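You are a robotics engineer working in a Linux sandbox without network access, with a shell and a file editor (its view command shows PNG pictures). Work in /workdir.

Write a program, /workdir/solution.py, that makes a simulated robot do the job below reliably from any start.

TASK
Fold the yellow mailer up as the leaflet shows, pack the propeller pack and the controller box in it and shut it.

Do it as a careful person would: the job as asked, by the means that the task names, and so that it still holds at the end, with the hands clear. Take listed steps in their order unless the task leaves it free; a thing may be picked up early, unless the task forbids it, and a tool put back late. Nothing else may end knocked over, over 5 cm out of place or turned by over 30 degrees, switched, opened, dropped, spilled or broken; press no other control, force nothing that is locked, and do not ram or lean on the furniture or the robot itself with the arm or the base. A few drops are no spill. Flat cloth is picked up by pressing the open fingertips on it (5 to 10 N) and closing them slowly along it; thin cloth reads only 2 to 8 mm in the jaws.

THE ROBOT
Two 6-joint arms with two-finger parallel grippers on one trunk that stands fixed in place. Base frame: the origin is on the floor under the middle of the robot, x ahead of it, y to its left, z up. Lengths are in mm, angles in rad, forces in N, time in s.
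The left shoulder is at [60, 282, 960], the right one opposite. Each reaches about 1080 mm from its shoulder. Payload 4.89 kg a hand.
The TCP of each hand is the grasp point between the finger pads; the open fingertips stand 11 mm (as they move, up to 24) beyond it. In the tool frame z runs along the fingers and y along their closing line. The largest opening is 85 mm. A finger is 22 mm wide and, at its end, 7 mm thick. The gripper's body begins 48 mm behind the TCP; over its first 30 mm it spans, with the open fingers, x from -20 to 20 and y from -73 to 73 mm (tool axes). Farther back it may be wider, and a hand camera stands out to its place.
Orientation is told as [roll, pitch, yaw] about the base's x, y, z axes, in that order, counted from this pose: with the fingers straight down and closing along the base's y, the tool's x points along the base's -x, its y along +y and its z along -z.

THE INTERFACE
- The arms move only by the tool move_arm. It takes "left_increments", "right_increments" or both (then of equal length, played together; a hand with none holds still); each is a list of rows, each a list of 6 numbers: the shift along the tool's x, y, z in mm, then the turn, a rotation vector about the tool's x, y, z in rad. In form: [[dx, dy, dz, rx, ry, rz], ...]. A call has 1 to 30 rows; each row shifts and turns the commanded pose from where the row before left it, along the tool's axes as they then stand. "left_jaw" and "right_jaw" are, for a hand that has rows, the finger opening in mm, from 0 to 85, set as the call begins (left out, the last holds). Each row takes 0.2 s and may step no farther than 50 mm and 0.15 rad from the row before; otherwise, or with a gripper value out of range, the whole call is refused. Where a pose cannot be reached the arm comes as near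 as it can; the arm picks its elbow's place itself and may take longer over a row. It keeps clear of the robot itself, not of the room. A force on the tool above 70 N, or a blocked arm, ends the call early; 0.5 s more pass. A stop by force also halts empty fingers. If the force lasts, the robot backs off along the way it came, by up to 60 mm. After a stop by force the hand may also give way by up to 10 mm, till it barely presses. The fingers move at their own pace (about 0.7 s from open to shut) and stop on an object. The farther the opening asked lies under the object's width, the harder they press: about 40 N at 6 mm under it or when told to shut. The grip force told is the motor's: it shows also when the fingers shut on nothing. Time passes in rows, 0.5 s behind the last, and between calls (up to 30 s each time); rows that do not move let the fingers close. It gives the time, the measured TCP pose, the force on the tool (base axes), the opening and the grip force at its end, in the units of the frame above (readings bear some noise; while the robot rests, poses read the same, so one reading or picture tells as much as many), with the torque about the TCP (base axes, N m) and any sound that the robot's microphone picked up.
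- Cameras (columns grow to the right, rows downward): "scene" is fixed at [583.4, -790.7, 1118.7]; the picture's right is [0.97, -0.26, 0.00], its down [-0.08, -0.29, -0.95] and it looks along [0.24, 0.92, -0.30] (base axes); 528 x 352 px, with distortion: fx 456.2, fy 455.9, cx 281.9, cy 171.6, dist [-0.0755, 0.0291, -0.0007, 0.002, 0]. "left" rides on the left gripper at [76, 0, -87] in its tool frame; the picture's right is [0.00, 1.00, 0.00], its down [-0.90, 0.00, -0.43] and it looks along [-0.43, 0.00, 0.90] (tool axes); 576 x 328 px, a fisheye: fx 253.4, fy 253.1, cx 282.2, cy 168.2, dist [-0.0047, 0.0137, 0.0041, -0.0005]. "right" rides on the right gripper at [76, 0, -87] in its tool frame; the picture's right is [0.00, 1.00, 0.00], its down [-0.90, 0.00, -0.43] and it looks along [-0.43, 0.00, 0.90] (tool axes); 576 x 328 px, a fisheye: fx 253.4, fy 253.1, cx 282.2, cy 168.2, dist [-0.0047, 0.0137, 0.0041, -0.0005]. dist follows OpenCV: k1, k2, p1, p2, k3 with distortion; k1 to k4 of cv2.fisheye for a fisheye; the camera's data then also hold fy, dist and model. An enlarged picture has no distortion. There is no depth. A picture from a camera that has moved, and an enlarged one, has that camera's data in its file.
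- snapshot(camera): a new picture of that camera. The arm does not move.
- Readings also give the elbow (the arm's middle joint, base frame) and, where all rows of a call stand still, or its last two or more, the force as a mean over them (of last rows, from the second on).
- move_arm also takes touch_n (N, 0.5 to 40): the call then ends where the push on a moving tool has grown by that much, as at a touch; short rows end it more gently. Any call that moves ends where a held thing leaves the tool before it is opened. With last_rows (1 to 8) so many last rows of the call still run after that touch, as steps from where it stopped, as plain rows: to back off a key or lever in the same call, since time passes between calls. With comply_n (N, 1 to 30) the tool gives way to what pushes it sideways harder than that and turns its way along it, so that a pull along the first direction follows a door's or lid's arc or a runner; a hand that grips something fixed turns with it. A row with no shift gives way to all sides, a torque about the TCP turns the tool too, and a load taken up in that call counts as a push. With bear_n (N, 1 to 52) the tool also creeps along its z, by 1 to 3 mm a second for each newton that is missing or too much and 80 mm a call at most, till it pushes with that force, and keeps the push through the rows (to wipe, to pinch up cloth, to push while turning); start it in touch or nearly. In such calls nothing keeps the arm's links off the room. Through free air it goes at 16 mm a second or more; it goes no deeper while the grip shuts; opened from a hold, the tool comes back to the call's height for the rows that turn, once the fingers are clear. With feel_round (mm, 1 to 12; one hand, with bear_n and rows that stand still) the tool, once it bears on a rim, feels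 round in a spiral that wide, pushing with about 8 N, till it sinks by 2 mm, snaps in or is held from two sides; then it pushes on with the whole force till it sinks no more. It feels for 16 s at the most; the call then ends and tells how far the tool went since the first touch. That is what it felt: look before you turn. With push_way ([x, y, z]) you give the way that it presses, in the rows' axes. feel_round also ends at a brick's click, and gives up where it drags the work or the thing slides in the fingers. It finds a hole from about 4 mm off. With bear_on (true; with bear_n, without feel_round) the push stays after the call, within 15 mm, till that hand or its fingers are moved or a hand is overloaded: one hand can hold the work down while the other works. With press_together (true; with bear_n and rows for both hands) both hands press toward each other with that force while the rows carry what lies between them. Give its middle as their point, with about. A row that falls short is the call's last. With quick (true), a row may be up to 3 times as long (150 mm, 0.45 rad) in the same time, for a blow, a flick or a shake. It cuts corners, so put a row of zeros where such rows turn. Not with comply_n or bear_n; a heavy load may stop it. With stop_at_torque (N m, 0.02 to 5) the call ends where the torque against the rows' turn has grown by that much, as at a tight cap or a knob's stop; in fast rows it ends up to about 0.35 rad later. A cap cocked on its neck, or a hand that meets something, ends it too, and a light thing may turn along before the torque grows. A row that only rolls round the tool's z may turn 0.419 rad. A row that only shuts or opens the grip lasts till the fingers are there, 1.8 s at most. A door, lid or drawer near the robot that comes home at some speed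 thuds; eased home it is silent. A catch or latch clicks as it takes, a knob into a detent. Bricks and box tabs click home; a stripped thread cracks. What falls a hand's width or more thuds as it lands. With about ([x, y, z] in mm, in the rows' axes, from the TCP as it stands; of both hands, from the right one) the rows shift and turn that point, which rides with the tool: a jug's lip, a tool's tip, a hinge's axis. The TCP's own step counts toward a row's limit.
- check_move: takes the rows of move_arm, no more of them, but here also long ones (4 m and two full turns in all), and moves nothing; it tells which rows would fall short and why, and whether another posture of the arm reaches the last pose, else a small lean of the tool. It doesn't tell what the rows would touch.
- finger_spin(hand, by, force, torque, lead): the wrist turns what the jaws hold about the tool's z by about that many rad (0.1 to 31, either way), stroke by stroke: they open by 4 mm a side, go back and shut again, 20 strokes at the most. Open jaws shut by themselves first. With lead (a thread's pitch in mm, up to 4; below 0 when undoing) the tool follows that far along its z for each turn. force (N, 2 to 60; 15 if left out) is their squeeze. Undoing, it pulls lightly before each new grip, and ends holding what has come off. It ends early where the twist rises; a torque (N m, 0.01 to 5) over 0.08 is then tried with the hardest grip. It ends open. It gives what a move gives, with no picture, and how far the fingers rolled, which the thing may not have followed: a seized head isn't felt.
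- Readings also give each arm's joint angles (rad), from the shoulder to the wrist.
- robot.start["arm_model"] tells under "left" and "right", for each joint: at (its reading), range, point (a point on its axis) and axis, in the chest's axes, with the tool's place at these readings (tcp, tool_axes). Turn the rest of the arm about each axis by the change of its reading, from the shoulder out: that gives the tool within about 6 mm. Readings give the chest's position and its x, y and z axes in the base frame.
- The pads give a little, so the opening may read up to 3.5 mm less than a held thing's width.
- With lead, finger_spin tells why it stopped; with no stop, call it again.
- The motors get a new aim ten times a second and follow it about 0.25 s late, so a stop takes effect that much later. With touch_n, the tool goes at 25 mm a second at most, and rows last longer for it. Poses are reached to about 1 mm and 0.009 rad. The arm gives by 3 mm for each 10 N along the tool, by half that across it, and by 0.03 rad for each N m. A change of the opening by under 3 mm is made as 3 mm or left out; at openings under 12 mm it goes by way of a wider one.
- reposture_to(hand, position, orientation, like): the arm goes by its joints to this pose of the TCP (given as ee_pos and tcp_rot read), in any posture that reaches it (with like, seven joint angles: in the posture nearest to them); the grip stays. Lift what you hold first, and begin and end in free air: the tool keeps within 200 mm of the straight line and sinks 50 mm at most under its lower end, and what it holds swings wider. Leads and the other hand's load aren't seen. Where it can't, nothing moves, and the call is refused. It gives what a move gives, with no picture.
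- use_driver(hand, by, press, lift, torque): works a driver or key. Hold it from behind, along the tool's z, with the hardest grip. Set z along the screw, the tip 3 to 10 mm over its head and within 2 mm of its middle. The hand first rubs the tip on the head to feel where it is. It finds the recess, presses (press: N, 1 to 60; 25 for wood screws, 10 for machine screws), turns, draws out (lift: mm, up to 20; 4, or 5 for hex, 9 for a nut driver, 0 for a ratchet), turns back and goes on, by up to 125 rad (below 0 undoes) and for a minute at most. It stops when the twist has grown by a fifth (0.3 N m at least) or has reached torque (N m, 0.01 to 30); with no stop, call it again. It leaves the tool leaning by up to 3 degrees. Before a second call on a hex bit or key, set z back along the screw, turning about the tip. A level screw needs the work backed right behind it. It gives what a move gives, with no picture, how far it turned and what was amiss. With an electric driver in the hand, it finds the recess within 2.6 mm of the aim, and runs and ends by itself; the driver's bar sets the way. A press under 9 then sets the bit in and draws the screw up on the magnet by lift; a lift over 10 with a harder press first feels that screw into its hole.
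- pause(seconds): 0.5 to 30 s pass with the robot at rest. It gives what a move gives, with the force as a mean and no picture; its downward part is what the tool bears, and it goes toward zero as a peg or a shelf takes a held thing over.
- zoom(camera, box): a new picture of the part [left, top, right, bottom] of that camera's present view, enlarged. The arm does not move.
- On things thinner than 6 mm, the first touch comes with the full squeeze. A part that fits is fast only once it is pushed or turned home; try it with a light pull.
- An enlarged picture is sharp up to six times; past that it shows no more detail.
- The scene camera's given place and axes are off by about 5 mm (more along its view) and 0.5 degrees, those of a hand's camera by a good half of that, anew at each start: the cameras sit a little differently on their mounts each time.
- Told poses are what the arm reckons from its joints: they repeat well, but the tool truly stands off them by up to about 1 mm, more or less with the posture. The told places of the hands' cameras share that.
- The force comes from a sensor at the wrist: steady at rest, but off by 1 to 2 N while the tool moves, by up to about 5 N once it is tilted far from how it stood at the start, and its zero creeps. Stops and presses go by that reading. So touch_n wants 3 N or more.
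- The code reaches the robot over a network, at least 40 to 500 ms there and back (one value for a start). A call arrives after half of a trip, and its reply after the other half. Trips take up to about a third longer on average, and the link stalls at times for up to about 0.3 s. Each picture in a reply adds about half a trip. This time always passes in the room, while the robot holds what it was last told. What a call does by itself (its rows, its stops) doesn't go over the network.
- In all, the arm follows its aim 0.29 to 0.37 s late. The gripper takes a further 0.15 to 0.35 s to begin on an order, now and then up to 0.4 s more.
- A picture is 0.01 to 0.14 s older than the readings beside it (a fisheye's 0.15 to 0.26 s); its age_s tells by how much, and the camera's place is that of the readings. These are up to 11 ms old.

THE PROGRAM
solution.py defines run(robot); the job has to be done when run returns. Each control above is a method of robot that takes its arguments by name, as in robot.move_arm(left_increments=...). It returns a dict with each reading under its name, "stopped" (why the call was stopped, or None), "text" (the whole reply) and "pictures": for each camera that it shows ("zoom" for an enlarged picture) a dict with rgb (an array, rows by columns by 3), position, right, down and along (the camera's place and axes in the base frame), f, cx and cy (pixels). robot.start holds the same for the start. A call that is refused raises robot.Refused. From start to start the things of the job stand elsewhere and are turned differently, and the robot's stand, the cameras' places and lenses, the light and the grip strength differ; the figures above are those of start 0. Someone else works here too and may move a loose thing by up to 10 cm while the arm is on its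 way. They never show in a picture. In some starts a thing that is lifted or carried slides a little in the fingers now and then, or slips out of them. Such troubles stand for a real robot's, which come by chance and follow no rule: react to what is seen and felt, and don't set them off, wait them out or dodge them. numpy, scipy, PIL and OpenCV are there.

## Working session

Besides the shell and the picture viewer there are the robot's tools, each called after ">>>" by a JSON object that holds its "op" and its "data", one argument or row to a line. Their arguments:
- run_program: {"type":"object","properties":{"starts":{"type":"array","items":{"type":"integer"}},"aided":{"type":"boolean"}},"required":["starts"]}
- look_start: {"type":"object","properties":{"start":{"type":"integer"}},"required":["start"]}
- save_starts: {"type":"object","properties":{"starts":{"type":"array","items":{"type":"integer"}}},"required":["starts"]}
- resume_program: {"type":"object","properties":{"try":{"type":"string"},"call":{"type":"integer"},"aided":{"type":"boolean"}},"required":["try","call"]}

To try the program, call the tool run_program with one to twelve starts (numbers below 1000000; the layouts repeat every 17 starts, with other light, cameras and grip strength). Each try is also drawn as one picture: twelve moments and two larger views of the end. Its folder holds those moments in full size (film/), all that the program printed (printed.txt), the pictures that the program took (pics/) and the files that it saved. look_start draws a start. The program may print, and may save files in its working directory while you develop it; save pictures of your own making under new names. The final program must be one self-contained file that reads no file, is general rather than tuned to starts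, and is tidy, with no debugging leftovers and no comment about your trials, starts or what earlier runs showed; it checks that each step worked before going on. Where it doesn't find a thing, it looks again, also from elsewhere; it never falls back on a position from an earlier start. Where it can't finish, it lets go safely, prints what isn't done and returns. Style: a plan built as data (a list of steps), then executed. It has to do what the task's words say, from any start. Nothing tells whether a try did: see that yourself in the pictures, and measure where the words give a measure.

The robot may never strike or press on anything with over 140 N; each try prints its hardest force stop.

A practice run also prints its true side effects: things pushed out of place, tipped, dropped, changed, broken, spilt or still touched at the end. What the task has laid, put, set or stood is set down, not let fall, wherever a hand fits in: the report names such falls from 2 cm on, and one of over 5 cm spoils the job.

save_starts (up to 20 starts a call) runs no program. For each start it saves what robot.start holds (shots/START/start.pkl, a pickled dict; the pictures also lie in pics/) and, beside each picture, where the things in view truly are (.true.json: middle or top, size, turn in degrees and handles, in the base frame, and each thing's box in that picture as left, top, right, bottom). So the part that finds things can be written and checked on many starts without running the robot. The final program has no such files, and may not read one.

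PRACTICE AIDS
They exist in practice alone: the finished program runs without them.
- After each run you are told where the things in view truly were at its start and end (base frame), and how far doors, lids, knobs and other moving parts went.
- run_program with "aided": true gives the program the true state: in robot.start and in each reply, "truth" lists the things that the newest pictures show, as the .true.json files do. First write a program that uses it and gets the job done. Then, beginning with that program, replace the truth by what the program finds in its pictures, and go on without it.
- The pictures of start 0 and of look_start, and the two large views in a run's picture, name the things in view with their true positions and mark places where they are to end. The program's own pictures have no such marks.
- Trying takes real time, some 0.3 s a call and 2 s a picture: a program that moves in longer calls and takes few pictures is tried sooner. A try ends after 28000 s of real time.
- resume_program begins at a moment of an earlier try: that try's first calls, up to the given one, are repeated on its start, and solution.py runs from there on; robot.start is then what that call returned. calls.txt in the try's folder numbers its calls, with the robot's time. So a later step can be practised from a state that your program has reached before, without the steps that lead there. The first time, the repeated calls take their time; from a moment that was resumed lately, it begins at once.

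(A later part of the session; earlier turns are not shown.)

View /tmp/m.png

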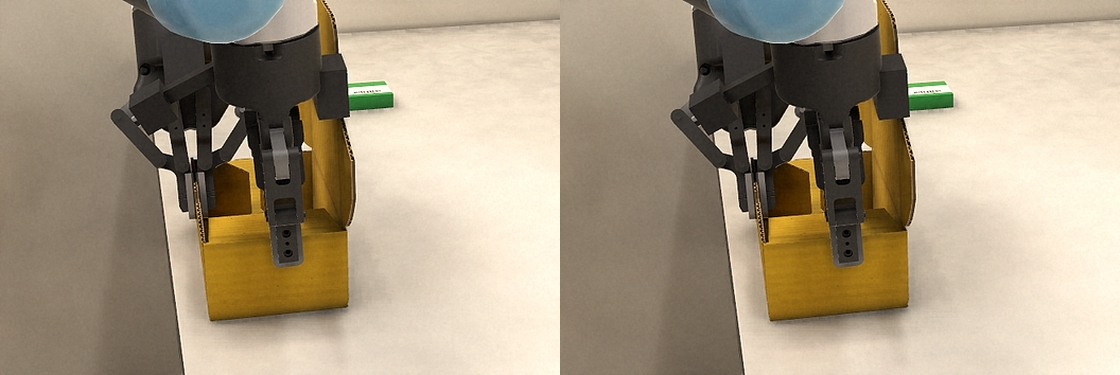

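```bash
cd /workdir; ls; wc -l src/*.py; cat src/a_head.py src/b_arms.py
```

```text
dev
pics
runs
shots
solution.py
src
src_stage1
src_stage2
src_stage3
src_stage4
start0
   94 src/a_head.py
  104 src/b_arms.py
   68 src/c_shapes.py
  214 src/d_eyes.py
  613 src/e_job.py
 1093 total
"""Fold a roll-end mailer, pack two small boxes in it and shut it, with two hands.

The mailer's frame has its origin on the table under the middle of its floor,
u to the right, v toward the lid and z up.  Lengths are in mm, angles in degrees.
"""
from collections import namedtuple

import cv2
import numpy as np
from scipy import ndimage
from scipy.spatial.transform import Rotation

X, Y, Z = np.eye(3)
TABLE = 750.0
CARD = 3.0                          # the card's thickness
HAND = {-1: "left", 1: "right"}     # a side of the mailer and the hand that works there
SHOULDER = {-1: (60, 282, 960), 1: (60, -282, 960)}
STIFFNESS = 2.4                     # N for each mm that a hand is sent into something


class Failed(Exception):
    """A step could not be done."""


def require(holds, trouble):
    if not holds:
        raise Failed(trouble)


def vec(*parts):
    return np.array(parts, float)


def unit(a):
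    return a / np.linalg.norm(a)


def sin(a):
    return np.sin(np.radians(a))


def cos(a):
    return np.cos(np.radians(a))


def rot(axis, angle):
    return Rotation.from_rotvec(unit(np.asarray(axis, float)) * np.radians(angle)).as_matrix()


def wrap(angle, period=360):
    return (angle + period / 2) % period - period / 2


def span(first, last, step):
    """Evenly spaced values from first to last, no farther apart than step."""
    return np.linspace(first, last, int(np.ceil(abs(last - first) / step)) + 1)


class Frame:
    """A place and a turn on the table."""

    def __init__(self, x, y, yaw):
        self.origin, self.yaw, self.axes = vec(x, y, TABLE), yaw, rot(Z, yaw)

    def moved(self, x, y, yaw):
        return Frame(self.origin[0] + x, self.origin[1] + y, self.yaw + yaw)

    def slid(self, shift, turn=0):
        """This frame shifted along its own axes, and turned."""
        return Frame(*self.world(shift)[:2], self.yaw + turn)

    def world(self, points):
        return self.origin + np.asarray(points, float) @ self.axes.T

    def local(self, points):
        return (np.asarray(points, float) - self.origin) @ self.axes

    def facing(self, point):
        """This frame or its half turn, whichever has the point behind it."""
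        return self.moved(0, 0, 180 if self.local(point)[0] > 0 else 0)

    def like(self, other):
        """This frame or its half turn, whichever is turned more like the other."""
        return Frame(*self.origin[:2], other.yaw + wrap(self.yaw - other.yaw, 180))

    def pose(self, tip, axes, jaw=0):
        """The TCP pose that puts the point between the fingertips at tip."""
        axes = self.axes @ axes
        return self.world(tip) - finger_length(jaw) * axes[:, 2], axes


ROOM = Frame(0, 0, -90)             # the axes of a mailer whose lid points away from the robot


# ---------------------------------------------------------------- the hands

def finger_length(jaw):
    """How far the fingertips stand beyond the TCP at this opening."""
    return np.sqrt(57.1 ** 2 - (jaw / 2 - 5.4) ** 2) - 33.0


def lean(to_u=0, to_v=0, camera=(0, -1)):
    """Tool axes for fingers that point down from a wrist leaning so far toward u and v."""
    z = -unit(vec(np.tan(np.radians(to_u)), np.tan(np.radians(to_v)), 1))
    x = vec(*camera, 0)
    x = unit(x - z * (x @ z))
    return np.column_stack([x, np.cross(z, x), z])


def lowest(axes, normal=Z):
    """How far the foremost corner of shut fingertips stands out toward a face with this normal."""
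    return 11 * abs(normal @ axes[:, 0]) + 7 * abs(normal @ axes[:, 1])


def between(start, way, step, turn):
    """The poses along a list of poses, no farther apart than step and turn."""
    poses = []
    for end in way:
        shift = end[0] - start[0]
        spin = Rotation.from_matrix(start[1].T @ end[1]).as_rotvec()
        n = int(max(1, np.ceil(np.linalg.norm(shift) / step), np.ceil(np.degrees(np.linalg.norm(spin)) / turn)))
        poses += [(start[0] + shift * i / n, start[1] @ Rotation.from_rotvec(spin * i / n).as_matrix())
                  for i in range(1, n + 1)]
        start = end
    return poses


class Arms:
    """Moves the hands through lists of poses, and keeps track of the commanded ones."""

    def __init__(self, robot):
        self.robot, self.reading = robot, robot.start
        self.aim = {side: self.measured(side) for side in HAND}
        self.jaw = {side: self.read(side, "grip_width") for side in HAND}

    def read(self, side, name):
        return self.reading[f"{HAND[side]}_{name}"]

    def measured(self, side):
        axes = Rotation.from_euler("xyz", self.read(side, "tcp_rot")).as_matrix() @ np.diag([-1.0, 1, -1])
        return vec(*self.read(side, "ee_pos")), axes

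    def tip(self, side):
        place, axes = self.measured(side)
        return place + finger_length(self.jaw[side]) * axes[:, 2]

    def rows(self, side, poses):
        rows, (place, axes) = [], self.aim[side]
        for new_place, new_axes in poses:
            spin = Rotation.from_matrix(axes.T @ new_axes).as_rotvec()
            rows.append([float(x) for x in (*(axes.T @ (new_place - place)), *spin)])
            place, axes = new_place, new_axes
        return rows

    def move(self, ways, jaws=None, step=40, turn=8, rest=0, **options):
        """Play the hands' ways together; tells why the move was stopped, if it was."""
        paths = {side: between(self.aim[side], way, step, turn) or [self.aim[side]] for side, way in ways.items()}
        count = max(map(len, paths.values())) + rest
        for side, jaw in (jaws or {}).items():
            self.jaw[side] = options[HAND[side] + "_jaw"] = float(jaw)
        for first in range(0, count, 30):
            parts = {side: (path + path[-1:] * count)[first:min(first + 30, count)] for side, path in paths.items()}
            rows = {HAND[side] + "_increments": self.rows(side, part) for side, part in parts.items()}
            self.reading = self.robot.move_arm(**rows, **options)
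            stopped = self.reading["stopped"] or ("out of reach" in self.reading["text"] and "out of reach")
            if stopped:
                self.aim = {side: self.measured(side) for side in HAND}
                return stopped
            self.aim.update({side: part[-1] for side, part in parts.items()})
        return None

    def together(self, ways, jaws=None, **options):
        """Move the hands; being stopped on the way is a failure."""
        stopped = self.move(ways, jaws, **options)
        require(not stopped, stopped)

    def go(self, side, *way, jaw=None, **options):
        self.together({side: way}, None if jaw is None else {side: jaw}, **options)

    def nudge(self, side, pose, jaw, **options):
        """A short move of fingers that work on yielding card, which may seem to slip from them."""
        goal = {-side: [self.aim[-side]], side: [pose]}
        stopped = self.move({side: [pose]}, {side: jaw}, **options)
        for _ in range(3):
            if stopped and "left the tool" in stopped:
                stopped = self.move(goal, {side: jaw}, **options)
        require(not stopped, stopped)

    def unwound(self, side):
        """A way that rolls the hand in place, back to the middle of its wrist's range."""
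        (place, axes), roll = self.aim[side], np.degrees(self.read(side, "joint angles")[-1])
        return [(place, axes @ rot(Z, -side * roll * part)) for part in (0.5, 1)]

    def shifted(self, side, shift):
        return self.aim[side][0] + shift, self.aim[side][1]

    def wait(self, seconds):
        self.reading = self.robot.pause(seconds=seconds)
```

```bash
cd /workdir; cat src/e_job.py | head -420
```

```text
# ---------------------------------------------------------------- the job

# Pairs of hand poses (tip and axes in ROOM) from which the table is searched.
OUTLOOKS = [
    {-1: ((-300, 600, 400), lean(0, -3)), 1: ((200, 600, 400), lean(0, -3))},
    {-1: ((-330, 760, 350), lean(-12, 0, camera=(-1, 0))), 1: ((260, 760, 350), lean(12, 0, camera=(1, 0)))},
    {-1: ((-170, 680, 300), lean(-8, -8)), 1: ((110, 680, 300), lean(8, -8))},
    {-1: ((-420, 780, 300), lean(0, -12)), 1: ((330, 780, 300), lean(0, -12))},
    {-1: ((-230, 820, 300), lean(0, -12)), 1: ((110, 820, 300), lean(0, -12))},
]


class Job:
    def __init__(self, robot):
        self.robot, self.arms = robot, Arms(robot)
        self.mounts = {side: np.zeros(6) for side in HAND}      # how each camera sits off its told place
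        self.edge = self.bare = None                            # the table's near edge and a plan of its bare parts
        self.box, self.folds = None, {}                         # the mailer's frame and the angles of its creases
        self.items = {}                                         # the items' frames
        self.holding = set()                                    # the hands that grip the mailer
        self.loads = {}                                         # for a hand that carries an item: it and the grasp
        self.attempt = 0                                        # how often the present step has failed

    # ------------------------------------------------------------ moving about

    def at(self, tip, axes, jaw=0):
        return self.box.pose(tip, axes, jaw)

    def risen(self, side, height):
        """The hand's pose straight above where it is, with its tip at least so high over the table."""
        return self.arms.shifted(side, max(0, TABLE + height - self.arms.tip(side)[2]) * Z)

    def hover(self, side, tip, axes, jaw=0, height=130):
        """Rise, cross over at a safe height and come down to tip."""
        over = self.at((tip[0], tip[1], max(height, tip[2])), axes, jaw)
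        self.arms.go(side, self.risen(side, height), over, self.at(tip, axes, jaw), jaw=jaw)

    def aside(self, side):
        """Take a free hand out of the other's way."""
        self.hover(side, (side * 250, -30, 150), lean(side * 20, 0, camera=(side, 0)), height=150)

    def press(self, side, u, v, axes, height, jaw=0, force=35):
        """Hold the card down with the fingertips."""
        level = CARD + lowest(axes)
        self.hover(side, (u, v, level + 6), axes, jaw, height)
        self.arms.go(side, self.at((u, v, level - force / STIFFNESS), axes, jaw), step=4, rest=1)
        require(self.arms.read(side, "force")[2] > force / 3, "there is no card to hold down")

    def hold(self, side):
        """Grip the front wall with this hand alone and bear down on it."""
        arms, axes = self.arms, lean(side * 25, 0, camera=(side, 0))
        if side in self.holding:
            return
        self.release(-side)
        self.aside(-side)
        z, jaw = (47, 22) if self.folds.get(f"{HAND[side]} outer wall", 0) > 45 else (34, 30)
        self.hover(side, (side * 200, -53, 110), axes, jaw, height=110)
        arms.go(side, self.at((side * 50, -53, 100), axes, jaw), self.at((side * 50, -53, 75), axes, jaw))
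        arms.go(side, self.at((side * 32, -52, z), axes, jaw), step=15)
        self.holding.add(side)
        arms.go(side, jaw=0, rest=4)
        arms.go(side, arms.shifted(side, -5 * Z), step=3, rest=1)
        require(1.5 < arms.read(side, "grip_width") < 8, "the fingers missed the front wall")

    def release(self, *sides):
        """Let go of the mailer and draw the fingers back."""
        arms, sides = self.arms, self.holding.intersection(sides)
        if sides:
            arms.move({side: [arms.shifted(side, 4.5 * Z)] for side in sides})
            arms.move({side: [] for side in sides}, {side: 24 for side in sides}, rest=3)
            arms.move({side: [arms.shifted(side, -70 * arms.aim[side][1][:, 2])] for side in sides})
            self.holding -= sides

    def withdraw(self):
        """Set down what is carried, let go of the mailer and lift both hands clear."""
        arms = self.arms
        self.release(*HAND)
        for side in list(self.loads):
            self.unload(side)
        arms.move({side: [(arms.measured(side)[0] + 2 * Z, arms.aim[side][1])] for side in HAND}, rest=1)
        arms.move({side: [arms.shifted(side, -40 * arms.aim[side][1][:, 2])] for side in HAND})
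        arms.move({side: [self.risen(side, 270)] for side in HAND})
        arms.move({side: [*arms.unwound(side), ROOM.pose(*pose)] for side, pose in OUTLOOKS[0].items()})

    # ------------------------------------------------------------ looking

    def view(self, side):
        return View(self.robot.snapshot(camera=HAND[side])["pictures"][HAND[side]], self.mounts[side])

    def views_from(self, poses):
        self.arms.move({side: [self.risen(side, 260), ROOM.pose(*pose)] for side, pose in poses.items()},
                       {side: 0 for side in poses}, rest=3)
        return [self.view(side) for side in poses]

    def search(self, what, find, views=(), least=1):
        """What find makes of some views, or else of new ones from more and more outlooks; and those views."""
        found = find(views) if views else None
        if found is None:
            views = []
            for count, poses in enumerate(OUTLOOKS, 1):
                views += self.views_from(poses)
                found = find(views) if count >= least else None
                if found is not None:
                    break
        require(found is not None, f"the {what} is not to be seen")
        return found, views

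    def survey(self):
        """Find the flat blank, the table's edge and the items, and learn how the cameras sit."""
        frame, views = self.search("blank", find_blank, least=3)
        self.box, self.bare = calibrate(views, frame), plan_of(views, "white") > 0.5
        self.edge, _ = self.search("table's edge", find_edge, views)
        for item in (CONTROLLER, PROPELLERS):
            self.items[item], _ = self.search(item.name, lambda views: find_item(views, item), views)

    def inspect(self, side, wanted=()):
        """Look at the mailer with a free hand and note its place and folds, above all those wanted in some range."""
        expected = {name: np.mean(wanted[name]) for name in wanted}
        for shift in (0, 40):
            views = []
            for v, axes in ((0, lean(side * 18, 0, camera=(side, 0))), (-50, lean(side * 15, -10))):
                tip = side * (120 + shift), v - shift, 270 + shift
                self.arms.go(side, self.risen(side, 260), self.at(tip, axes), jaw=0, rest=3)
                views.append(self.view(side))
            found = follow_mailer(views, self.box, {**self.folds, **expected}, list(expected))
            if found:
                self.box, self.folds = found
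                return views
        raise Failed("the mailer does not look as it should")

    def amiss(self, wanted):
        """Which folds, as last seen, are outside their wanted ranges."""
        return ", ".join(f"the {name} stands at {self.folds[name]:.0f} degrees"
                         for name, (low, high) in wanted.items() if not low <= self.folds[name] <= high)

    # ------------------------------------------------------------ carrying the items

    def side_of(self, item):
        return -1 if self.items[item].origin[1] > 40 else 1

    def pick(self, side, item):
        """Take an item across its width, from the side of the shoulder, and lift it a little."""
        arms, width = self.arms, item.size[1]
        arms.go(side, *arms.unwound(side))
        for _ in range(5):
            frame = self.items[item].facing(SHOULDER[side])
            toward = frame.local(SHOULDER[side])[:2]
            tilt = unit(toward) * np.clip((np.linalg.norm(toward) - 850) / 4, 0, 25)
            axes = lean(tilt[0], np.clip(tilt[1], -7, 7), camera=(-1, 0))
            height = max(45, min(110, arms.tip(side)[2] - TABLE))
            arms.go(side, *[frame.pose((0, 0, z), axes, width) for z in (height, 45)], jaw=85, rest=3)
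            self.items[item], _ = self.search(item.name, lambda views: find_item(views, item), [self.view(side)])
            seen = self.items[item]
            if np.linalg.norm(seen.origin - frame.origin) < 8 and abs(wrap(seen.yaw - frame.yaw, 180)) < 8:
                break
        else:
            raise Failed(f"the {item.name} does not stay where it is seen")
        frame = seen.like(frame)
        self.grasp(side, item, frame, axes, level=0, spare=22)
        self.carry(side, (frame, 25))
        return frame

    def grasp(self, side, item, frame, axes, level, spare):
        """Come down round an item, with so much to spare between the fingers, and take hold of it."""
        arms, width = self.arms, item.size[1]
        arms.go(side, *[frame.pose((0, 0, level + z), axes, width) for z in (30, 12)], jaw=width + spare, step=10, rest=1)
        require(arms.read(side, "force")[2] < 6, f"the fingers do not get round the {item.name}")
        arms.go(side, frame.pose((0, 0, level + 6), axes, width), rest=1)
        self.loads[side] = item, axes
        arms.go(side, jaw=width - 3, rest=4)

    def carry(self, side, *way, **options):
        """Take the item in this hand through frames, each with the level of its bottom."""
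        item, axes = self.loads[side]
        width = item.size[1]
        self.arms.go(side, *[frame.pose((0, 0, 6 + level), axes, width) for frame, level in way], **options)
        self.items[item] = way[-1][0]
        require(width - 2 < self.arms.read(side, "grip_width") < width + 4, f"the {item.name} is not in the fingers")

    def set_down(self, side, frame, level):
        """Lower the carried item until it rests at this level, and let go of it."""
        arms, (item, _) = self.arms, self.loads[side]
        self.carry(side, (frame, level + 12), step=12, rest=1)
        require(arms.read(side, "force")[2] < 8, f"the {item.name} does not go down")
        self.carry(side, (frame, level - 0.5), step=4, rest=2)
        arms.go(side, jaw=item.size[1] + 7, rest=3)
        del self.loads[side]
        arms.go(side, self.risen(side, 110), step=25, rest=3)

    def unload(self, side):
        """Put back on the table, beside the mailer, what a hand may still carry."""
        arms, (item, _) = self.arms, self.loads[side]
        frame = self.items[item]
        if arms.read(side, "grip_width") > item.size[1] - 2:
            arms.move({side: [self.risen(side, 85)]})
            arms.move({side: [arms.shifted(side, (frame.origin - arms.tip(side)) * (1, 1, 0))]})
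            arms.move({side: [arms.shifted(side, (TABLE + 6 - arms.tip(side)[2]) * Z)]}, step=10, touch_n=6)
        arms.move({side: []}, {side: item.size[1] + 12}, rest=3)
        del self.loads[side]

    # ------------------------------------------------------------ making ready

    def next_stage(self, box):
        """Where one stroke takes the blank on its way to lie with its front wall over the table's edge."""
        turn = wrap(ROOM.yaw - box.yaw)
        step = np.clip(turn, -37, 37)
        return Frame(self.edge + 70 + min(abs(turn - step), 70), 40, box.yaw + step)

    def working_room(self):
        """A plan of where the blank will pass and the hands will work low over the table."""
        faces, box = [], self.box
        for _ in range(6):
            stage = self.next_stage(box)
            for part in span(0, 1, 0.125):
                faces += mailer_faces(box.moved(*(stage.origin - box.origin)[:2] * part, (stage.yaw - box.yaw) * part), {})
            box = stage
        faces.append(box.world([(u, v, 0) for u, v in symmetric((280, -120), (280, 120))]))
        return ndimage.distance_transform_edt(~covered(faces)) * 2 < 20

    def park(self, item):
        """If an item lies in the way or far off, move it to a bare place beside the working room."""
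        side, busy = self.side_of(item), self.working_room()
        frame, (length, width, _) = self.items[item], item.size
        place = covered(item_faces(frame, item))
        if not (busy & place).any() and np.linalg.norm(frame.local(SHOULDER[side])[:2]) < 860:
            return
        free = (self.bare | ndimage.binary_dilation(place, iterations=8)) & ~busy & (PLAN_X[:, None] > self.edge + 30)
        spots = np.argwhere(ndimage.minimum_filter(free, (length // 2 + 12, width // 2 + 24)))
        spots = np.column_stack([PLAN_X[spots[:, 0]], PLAN_Y[spots[:, 1]]])
        spots = spots[(np.linalg.norm(spots - SHOULDER[side][:2], axis=1) < 855) & (side * (40 - spots[:, 1]) > 260)]
        if len(spots):
            goal = Frame(*min(spots, key=lambda spot: np.linalg.norm(spot - (self.edge + 200, 40 - side * 370))), 0)
            self.pick(side, item)
            self.carry(side, (goal, 25), step=30)
            self.set_down(side, goal, 0)

    def align(self):
        """Slide the blank, stroke by stroke under both hands' fingertips, to the table's edge."""
        arms = self.arms
        for _ in range(10):
            box, stage = self.box, self.next_stage(self.box)
            turn, shift = stage.yaw - box.yaw, stage.origin - box.origin
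            if abs(turn) < 3 and abs(shift[0]) < 5 and abs(shift[1]) < 20:
                return
            turn, shift = 1.35 * turn, shift + np.clip(0.15 * shift, -8, 8)
            parts = span(0, 1, 1 / (3 + abs(turn) / 4 + np.linalg.norm(shift) / 8))
            frames = [Frame(*(box.origin + shift * part)[:2], ROOM.yaw + turn * (part - 0.5)) for part in parts]
            ways = {side: [frame.pose((side * 100, 0, 1), lean(side * 12, -12)) for frame in frames] for side in HAND}
            arms.together({side: [self.risen(side, 110), *[(way[0][0] + z * Z, way[0][1]) for z in (110, 12)]]
                           for side, way in ways.items()}, {side: 0 for side in HAND})
            arms.together({side: way[:1] for side, way in ways.items()}, step=4)
            arms.together(ways, rest=1)
            self.box, _ = self.search("blank", find_blank, self.views_from(OUTLOOKS[2]))
        raise Failed("the blank does not follow the hands")

    # ------------------------------------------------------------ folding the tray
    # A crease keeps a little over half of its deepest bend, so each one is bent far past square.

    def back_wall(self):
        """Tip the blank over the table's edge, get a finger under the lid, and swing lid and back wall over."""
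        arms, tipper = self.arms, lean(15, -10)

        def arc(angle):
            u, radius = np.interp(angle, (10, 80, 112), (-54, -48, -20)), np.interp(angle, (80, 112), (190, 50))
            axes = lean(np.interp(angle, (10, 45, 100), (-56, -50, -25)),
                        np.interp(angle, (30, 90, 120, 150), (0, 30, 30, 15)), camera=(1, 0))
            return self.at((u, 51.5 + radius * cos(angle), 1.5 + radius * sin(angle)), axes)

        flat, peak = self.folds.get("back wall", 0) < 45, 150 + 2 * self.attempt
        if flat:
            self.align()
            self.hover(1, (30, -102, 12), tipper, height=90)
            arms.go(1, self.at((30, -102, -6 - self.attempt), tipper), step=2, rest=1)
            place, axes = arc(4)
            arms.go(-1, *[(place + self.box.axes @ (-70, 0, z), axes) for z in (120, 2)], arc(4), jaw=0)
            arms.go(1, self.at((30, -102, 10), tipper), step=2)
        way_out = [self.at(tip, lean(-35, 15, camera=(1, 0))) for tip in ((-35, 75, 60), (-70, 105, 60), (-190, 105, 70))]
        way_out.append(self.at((-230, -40, 100), lean(-20, -20)))
        way_in = [*map(arc, span(4, 80, 7)), *map(arc, span(84, 116, 4))] if flat else way_out[::-1]
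        self.press(1, 0, -30, lean(0, -62), height=40, jaw=85)
        arms.go(-1, *way_in, *map(arc, span(120, peak, 4)))
        arms.wait(10)
        arms.go(-1, *map(arc, span(peak, 120, 7)), *way_out)

    def front_wall(self):
        """Lift the front wall from below, where it stands out over the table's edge."""
        arms, axes = self.arms, lean(-20, -40)

        def arc(angle):
            radius = 54 if angle < 32 else 50
            return self.at((-45, -51.5, 1.5) + rot(X, -angle) @ (0, -radius, -9), axes)

        self.aside(-1)
        self.press(1, 30, 22, lean(15, -8), height=60)
        self.hover(-1, (-45, -135, -22), axes, height=60)
        arms.go(-1, self.at((-45, -108, -22), axes), *map(arc, span(-10, 30, 8)), *map(arc, span(35, 160, 6)), step=10)
        arms.wait(10)
        arms.go(-1, *map(arc, span(150, 70, 15)), self.at((-45, -110, 110), axes), self.at((-180, -80, 150), axes))

    def ear(self, side, end):
        """Sweep in the ear at this side of the back (1) or front (-1) wall."""
        def arc(angle):
            radius = np.interp(angle, (-70, -40), (48, 35))
            out, back = radius * cos(angle) + 10 * sin(angle), 10 * cos(angle) - radius * sin(angle)
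            axes = lean(side * 48, -end * np.interp(angle, (60, 150), (0, 30)), camera=(side, 0))
            return self.at((side * (85 + out), end * (52.5 + back), 15), axes)

        def off(angle, out, up):
            place, axes = arc(angle)
            return place + self.box.axes @ (side * out, 0, up), axes

        self.arms.go(side, off(-70, 80, 90), off(-70, 70, 20), jaw=0)
        self.arms.go(side, *map(arc, span(-70, 164, 9)), rest=10)
        self.arms.go(side, *map(arc, span(164, 60, 15)), off(60, 50, 90))

    def ears(self, side):
        self.hold(-side)
        self.aside(side)
        for end in (1, -1):
            self.ear(side, end)

    def square_back(self, side):
        """Push the back wall upright again, which has given way while its ears were bent."""
        def at(u, v, z):
            return self.at((side * u, v, z), lean(side * 58, 0, camera=(side, 0)))

        self.hold(-side)
        self.aside(side)
        self.arms.go(side, at(180, 85, 90), at(110, 85, 36), at(72, 85, 36))
        self.arms.go(side, at(72, 63, 36), step=5, rest=3)
        self.arms.go(side, at(72, 80, 36), at(180, 80, 80))

    def side_wall(self, side):
        """Raise a side wall, roll it over the ears and pinch it shut; the hand goes on holding it."""
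        arms = self.arms
        self.hold(-side)
        self.aside(side)
        place, axes = arms.aim[-side]

        def tilt(angle):
            foot, turn = self.box.world((-side * 90, 0, 0)), rot(-side * self.box.axes[:, 1], angle)
            return foot + turn @ (place + 4 * Z - foot), turn @ axes

        def rise(angle):
            radius = np.interp(angle, (30, 70), (114, 99))
            out, up = radius * cos(angle) + 9 * sin(angle), radius * sin(angle) - 9 * cos(angle)
            return self.at((side * (88.3 + out), 0, 1.5 + up), lean(side * np.interp(angle, (30, 90), (45, 25))))

        def roll(angle, jaw=0):
            radius = 36 + jaw / 10
            out, up = radius * cos(angle) + 8 * sin(angle) + jaw / 2, radius * sin(angle) - 3 * cos(angle)
            return self.at((side * (88.3 + out), 0, 64.5 + up), lean(side * np.interp(angle, (105, 150), (25, 5))), jaw)

        self.hover(side, (side * 245, 0, 16), lean(side * 45), height=90)
        arms.go(-side, *map(tilt, span(0, 13, 2)))
        arms.go(side, rise(11))
        arms.go(-side, *map(tilt, span(13, 0, 2)), (place, axes))
        arms.go(side, *map(rise, span(11, 90, 6)), *map(roll, span(96, 152, 6)))
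        self.holding.add(side)
        for jaw in (21, 42, 62):
            arms.go(side, roll(152, jaw), jaw=jaw, step=6, rest=2)
        arms.go(side, self.at((side * 80, 0, 60), lean(side * 3), 62), self.at((side * 76, 0, 42), lean(), 62), step=6)
        for jaw, z in ((42, 38), (42, 20), (32, 18), (24, 18), (18, 18), (13, 18)):
            arms.nudge(side, self.at((side * (91.5 - jaw / 2), 0, z), lean(), jaw), jaw, step=4, rest=2)
        arms.nudge(side, self.at((side * 85, 25, 30), lean(0, -40), 13), 13, step=5, turn=4)
        for jaw, z in ((0, 30), (0, 22), (13, 10), (0, 16)):
            arms.nudge(side, self.at((side * 85, 25, z), lean(0, -40)), jaw, step=4, rest=4)
        require(7.5 < arms.read(side, "grip_width") < 12, f"the {HAND[side]} wall is not three layers thick")
        self.release(-side)

    def seat(self, side):
        """Press a side wall's top down, so that its tab snaps into the floor."""
        arms, axes = self.arms, lean(side * 5)
        self.release(*HAND)
        self.aside(-side)
        self.hover(side, (side * 84, 0, 76), axes, height=100)
        arms.go(side, self.at((side * 84, 0, 58), axes), step=3, rest=4)
        height = arms.tip(side)[2] - TABLE
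        self.hover(side, (side * 180, -30, 130), axes)
        require(62 < height < 68.5, f"the {HAND[side]} wall is {height:.0f} mm high")

    # ------------------------------------------------------------ packing

    def lid_back(self):
        """How far the open lid leans back from upright."""
        return 90 - self.folds["back wall"] - self.folds["lid"]

    @staticmethod
    def on_lid(back, u, along, ahead=0):
        """A point of the lid when it leans back by so much from upright."""
        return vec(0, 52, 64.3) + rot(X, -back) @ (u, -ahead, along)

    def open_lid(self):
        """Bend the lid back, so that a hand has room in the tray."""
        arms, axes = self.arms, lean(25, -25)

        def arc(back):
            return self.at(self.on_lid(back, 20, 85, 1.5 + lowest(axes, rot(X, -back) @ Y)), axes)

        self.hold(-1)
        self.aside(1)
        arms.go(1, arc(-20), *map(arc, span(-20, 42, 6)), jaw=0)
        arms.wait(4)
        arms.go(1, *map(arc, span(42, -5, 12)), self.at((60, -10, 180), axes))

    def berth(self, side, item, u=0):
        """The frame in which this hand lays an item in the mailer, or holds it so far to the side of that."""
        return self.box.slid((u, item.v, 0), item.turn).facing(self.box.world((side * 1000, -1000, 0)))

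    def fetch(self, side, item):
        """Bring an item from the table to over the mailer; gives the frame in which it is to go down."""
        self.aside(side)
        taken, beside = self.pick(side, item), self.berth(side, item, side * 250)
        self.carry(side, (Frame(*taken.origin[:2], 0), 25), (beside, 25), step=30)
        self.inspect(-side)
        self.aside(-side)
        self.carry(side, (beside, 75), rest=3)
        seen = find_item([self.view(side)], item, 75, near=beside)
```

```bash
cd /workdir; sed -n 420,620p src/e_job.py; cat src/c_shapes.py
```

```text
        seen = find_item([self.view(side)], item, 75, near=beside)
        require(seen is not None, f"the {item.name} hangs askew in the fingers")
        slid = beside.local(seen.origin)[0]
        require(abs(slid) < item.size[0] / 3, f"the {item.name} has slid in the fingers")
        goal = self.berth(side, item).slid(-slid * X)
        self.carry(side, (goal, 75), step=30)
        self.items[item] = beside
        return goal

    def pack(self, item):
        """Lay an item in the middle of the mailer, clear of where the wings and the tuck flap will go."""
        arms, side = self.arms, self.side_of(item)
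        views = self.inspect(-side)
        for _ in range(4):
            goal, lying = self.berth(side, item), find_item(views, item, item.level, near=self.box)
            if lying is None or (np.abs(self.box.local(lying.origin)[:2]) > (70, 40)).any():
                goal = self.fetch(side, item)
            elif (np.abs(goal.local(np.vstack(item_faces(lying, item)))[:, :2]) < np.add(item.size[:2], item.play) / 2).all():
                return
            else:
                lying, axes = lying.like(goal), lean(camera=(-1, 0))
                self.aside(-side)
                self.aside(side)
                arms.go(side, lying.pose((0, 0, 110), axes), jaw=item.size[1] + 12)
                self.grasp(side, item, lying, axes, item.level, spare=12)
                self.carry(side, (lying, item.level + 12))
            self.set_down(side, goal, item.level)
            views = [self.view(side)]
            self.aside(side)
            views += self.inspect(side)
        raise Failed(f"the {item.name} does not lie right in the mailer")

    # ------------------------------------------------------------ shutting

    def tuck_flap(self):
        """Pinch the tuck flap and turn it forward, then push it on round with one finger."""
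        arms = self.arms
        self.hold(-1)
        self.aside(1)
        back = self.lid_back()
        crease = self.on_lid(back, 25, 99.7)

        def grip(angle, jaw=3):
            turn = rot(X, angle)
            return self.at(crease + 32 * turn[:, 2], turn @ lean(camera=(1, 0)), jaw)

        def push(angle):
            turn, tilt = rot(X, angle), rot(X, np.interp(angle, (70, 135), (70, 40)))
            return self.at(crease + turn @ (0, 1.5, 38) - 30 * tilt[:, 1], tilt @ lean(camera=(1, 0)), 60)

        first = np.clip(self.folds.get("tuck flap", 0) - back, 15, 70)
        place, axes = grip(first)
        arms.go(1, *[(place + self.box.axes @ (u, 10, 0), axes) for u in (220, 0)], jaw=80)
        arms.nudge(1, grip(first), 0, rest=5)
        require(1.5 < arms.read(1, "grip_width") < 8, "the fingers missed the tuck flap")
        arms.go(1, *map(grip, span(first, 70, 5)))
        arms.go(1, jaw=60, rest=4)
        arms.nudge(1, push(70), 60, step=10)
        arms.go(1, *map(push, span(70, 150, 6)), rest=8)
        arms.go(1, *map(push, span(150, 70, 14)))
        arms.go(1, arms.shifted(1, -70 * arms.aim[1][1][:, 2]))

    def wing(self, side):
        """Sweep a wing of the lid forward and round, then pinch it against the lid."""
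        arms = self.arms
        self.hold(-side)
        self.aside(side)
        back = self.lid_back()
        axes = rot(X, -back) @ lean(side * 55, 0, camera=(side, 0))

        def at(out, ahead, along, jaw=50):
            return self.at(self.on_lid(back, side * (83.3 + out), along, ahead - jaw / 2), axes, jaw)

        def arc(angle):
            radius, along = np.interp(angle, (70, 110), (44, 32)), np.interp(angle, (70, 110), (42, 52))
            ahead = radius * sin(angle) - 1.5 * cos(angle) - np.interp(angle, (80, 100), (7, 0))
            return at(radius * cos(angle) + 1.5 * sin(angle), ahead, along)

        arms.go(side, at(90, -24, 60), at(44, -24, 42), jaw=50)
        arms.go(side, *map(arc, span(0, 140, 8)), step=10)
        arms.nudge(side, at(-30, 13.5, 52, 15), 15, rest=12)
        arms.go(side, jaw=50, rest=3)
        arms.nudge(side, at(-10, 30, 52), 50, step=10)
        arms.go(side, at(40, 30, 70), at(130, 30, 110))

    def shut(self):
        """Bring the lid down with one hand while the other steers the tuck flap in behind the front wall."""
        arms, front = self.arms, lean(20, -45, camera=(0, 1))
        self.release(*HAND)
        self.aside(-1)
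        self.aside(1)
        start = self.lid_back()

        def behind(back, gap=0):
            axes, normal = lean(np.interp(back, (-60, 10), (-22, -38)), 8), rot(X, -back) @ Y
            tip = self.on_lid(back, 0, np.interp(back, (-60, -30), (72, 86)))
            return self.at(tip + (1.5 + lowest(axes, normal) + gap) * normal, axes)

        def before(back, bend):
            turn, along = rot(X, bend - back), np.interp(back, (-64, -52), (28, 35))
            return self.at(self.on_lid(back, 0, 99.7) + turn @ (0, 1.5 + lowest(front, turn[:, 1]), along), front)

        self.hover(1, (20, -52, 72), front, height=110)
        arms.go(1, self.at((20, -52, 57), front), step=4, rest=1)
        place, axes = behind(start, 20)
        arms.go(-1, (place + self.box.axes @ (-150, 10, 10), axes), (place, axes), jaw=0)
        arms.go(-1, *map(behind, span(start, -46, 4)), step=8, rest=10)
        arms.go(-1, *map(behind, span(-46, -28, 4)))
        way = (20, -52, 67), (10, -62, 76), (0, -95, 95), (0, -80, 160)
        arms.go(1, *[self.at(tip, front) for tip in way], before(-28, 55))
        arms.go(1, *[before(-28, bend) for bend in span(55, 110, 8)], step=8)
        backs = span(-28, -64, 2)
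        arms.together({-1: [behind(back) for back in backs],
                       1: [before(back, np.interp(back, (-45, -28), (118, 110))) for back in backs]})
        arms.go(1, self.at((0, -110, 110), front), self.at((150, -110, 150), front))
        arms.go(-1, *map(behind, span(-64, -95, 3)), rest=4)
        self.aside(-1)


# ---------------------------------------------------------------- the plan

# After a step's action, the hand named as its eye looks whether these folds lie in their ranges.
Step = namedtuple("Step", "what action arguments eye folds", defaults=((), None, {}))
LEFT, RIGHT = -1, 1


def ears_in(side):
    return {f"{HAND[side]} {end} ear": (65, 112) for end in ("back", "front")}


def wall_rolled(side):
    return {f"{HAND[side]} outer wall": (80, 100), f"{HAND[side]} wall top": (40, 140), f"{HAND[side]} inner wall": (40, 140)}


MAKING_READY = [
    Step("find the blank and the items", Job.survey),
    Step("move the controller box out of the way", Job.park, (CONTROLLER,)),
    Step("move the propeller pack out of the way", Job.park, (PROPELLERS,)),
    Step("slide the blank to the table's edge", Job.align),
]
PLAN = 2 * MAKING_READY + [         # the second round sees to whatever has been shifted in the first
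    Step("raise the back wall", Job.back_wall, (), LEFT, {"back wall": (84.5, 97), "lid": (-25, 25)}),
    Step("raise the front wall", Job.front_wall, (), LEFT, {"front wall": (78, 100)}),
    Step("fold in the left ears", Job.ears, (LEFT,), LEFT, ears_in(LEFT)),
    Step("fold in the right ears", Job.ears, (RIGHT,), RIGHT, ears_in(RIGHT)),
    Step("square the back wall", Job.square_back, (RIGHT,), RIGHT, {"back wall": (83, 99)}),
    Step("roll the right wall over its ears", Job.side_wall, (RIGHT,), LEFT, wall_rolled(RIGHT)),
    Step("roll the left wall over its ears", Job.side_wall, (LEFT,), RIGHT, wall_rolled(LEFT)),
    Step("open the lid wide", Job.open_lid, (), RIGHT, {"lid": (-32, -11)}),
    Step("press the left wall home", Job.seat, (LEFT,), LEFT),
    Step("press the right wall home", Job.seat, (RIGHT,)),
    Step("pack the controller box", Job.pack, (CONTROLLER,)),
    Step("pack the propeller pack", Job.pack, (PROPELLERS,)),
    Step("fold the tuck flap", Job.tuck_flap, (), RIGHT, {"tuck flap": (65, 110)}),
    Step("fold the right wing", Job.wing, (RIGHT,), RIGHT, {"right wing": (70, 106)}),
    Step("fold the left wing", Job.wing, (LEFT,), LEFT, {"left wing": (70, 106)}),
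    Step("shut the lid", Job.shut, (), RIGHT, {"lid": (83, 99)}),
]
ATTEMPTS = 4


def attempt(job, step):
    """Do a step and check it; if it has failed before, first see afresh how things stand."""
    if job.attempt and not (job.folds or step.folds):
        job.survey()
    elif job.attempt:
        job.inspect(step.eye or RIGHT, step.folds)
        if step.folds and not job.amiss(step.folds):
            return
    step.action(job, *step.arguments)
    if step.eye:
        job.inspect(step.eye, step.folds)
        require(not job.amiss(step.folds), job.amiss(step.folds))


def execute(job, plan):
    """Work through a plan, with a few attempts at each step; gives the steps that are not done."""
    for number, step in enumerate(plan):
        for job.attempt in range(ATTEMPTS):
            try:
                attempt(job, step)
                break
            except (Failed, job.robot.Refused) as trouble:
                print(f"Trouble with '{step.what}': {trouble}")
                job.withdraw()
        else:
            return plan[number:]
    job.withdraw()
    return []


def run(robot):
    left = execute(Job(robot), PLAN)
    print("Not done: " + "; ".join(step.what for step in left) if left else "The mailer is packed and shut.")


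# ---------------------------------------------------------------- the things

def symmetric(*half):
    return [*half, *[(-u, v) for u, v in reversed(half)]]


def blank_panels():
    """For each panel: the one it hangs on, its way out from their crease, and its flat outline."""
    panels = {
        "floor": (None, (0, 0), symmetric((88.3, -51.5), (88.3, 51.5))),
        "front wall": ("floor", (0, -1), symmetric((85, -51.5), (85, -113))),
        "back wall": ("floor", (0, 1), symmetric((85, 51.5), (85, 114.3))),
        "lid": ("back wall", (0, 1), symmetric((77.3, 114.3), (77.3, 214))),
        "tuck flap": ("lid", (0, 1), symmetric((75, 214), (72.5, 253), (67, 265), (56, 270))),
    }
    ear = [(85, 55), (130.5, 55), (130.5, 96), (109, 111), (85, 111)]
    for side, name in HAND.items():
        for part, parent, outline in (
                ("front ear", "front wall", [(u, -v) for u, v in ear]),
                ("back ear", "back wall", ear),
                ("outer wall", "floor", [(88.3, -51.5), (151.2, -51.5), (151.2, 51.5), (88.3, 51.5)]),
                ("wall top", f"{name} outer wall", [(151.2, -50), (158.2, -50), (158.2, 50), (151.2, 50)]),
                ("inner wall", f"{name} wall top", [(158.2, -48), (216.5, -45), (216.5, 45), (158.2, 48)]),
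                ("wing", "lid", [(77.3, 117), (96, 123), (116, 139), (130, 162), (130, 188), (77.3, 207)])):
            panels[f"{name} {part}"] = parent, (side, 0), [(side * u, v) for u, v in outline]
    return panels


PANELS = blank_panels()
# In the mailer an item lies at its level, v and turn, and may take up its play more than its own length and width.
Item = namedtuple("Item", "name colour size level v turn play")
CONTROLLER = Item("controller box", "blue", (70, 52, 18), CARD, 2, 90, (18, 30))
PROPELLERS = Item("propeller pack", "green", (132, 46, 17), CARD + 18, -7, 0, (13, 24))
LABEL = (-0.41, 0.16)       # across an item's top, in widths from its middle: a white label between coloured bands


def ring(corners):
    """An outline with points along its edges, which a fisheye bends."""
    corners = np.asarray(corners, float)
    return np.vstack([corners[i - 1] + np.outer(np.arange(4) / 4, corner - corners[i - 1])
                      for i, corner in enumerate(corners)])


def mailer_faces(frame, folds):
    """The outlines in the room of the mailer's panels, with its creases at these angles."""
    poses, faces = {None: (frame.world((0, 0, CARD / 2)), frame.axes)}, []
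    for name, (parent, way, outline) in PANELS.items():
        origin, axes = poses[parent]
        flat, way = np.pad(ring(outline), ((0, 0), (0, 1))), vec(*way, 0)
        if folds.get(name):
            crease, turn = way * min(flat @ way), rot(np.cross(way, Z), folds[name])
            origin, axes = origin + axes @ (crease - turn @ crease), axes @ turn
        poses[name] = origin, axes
        faces += [origin + (flat + offset * Z) @ axes.T for offset in (-CARD / 2, 0, CARD / 2)]
    return faces


def item_faces(frame, item, level=0):
    """The outlines in the room of an item's sides, top and label, when its bottom is at this level."""
    length, width, height = item.size
    corners = [(u * length / 2, v * width / 2) for u, v in ((1, 1), (-1, 1), (-1, -1), (1, -1))]
    sides = [[(*corners[i - 1], 0), (*corner, 0), (*corner, height), (*corners[i - 1], height)]
             for i, corner in enumerate(corners)]
    top = [(u, v, height) for u, v in corners]
    label = [(u, LABEL[int(v > 0)] * width, height) for u, v in corners]
    return [frame.world(ring(face) + level * Z) for face in (*sides, top, label)]
```

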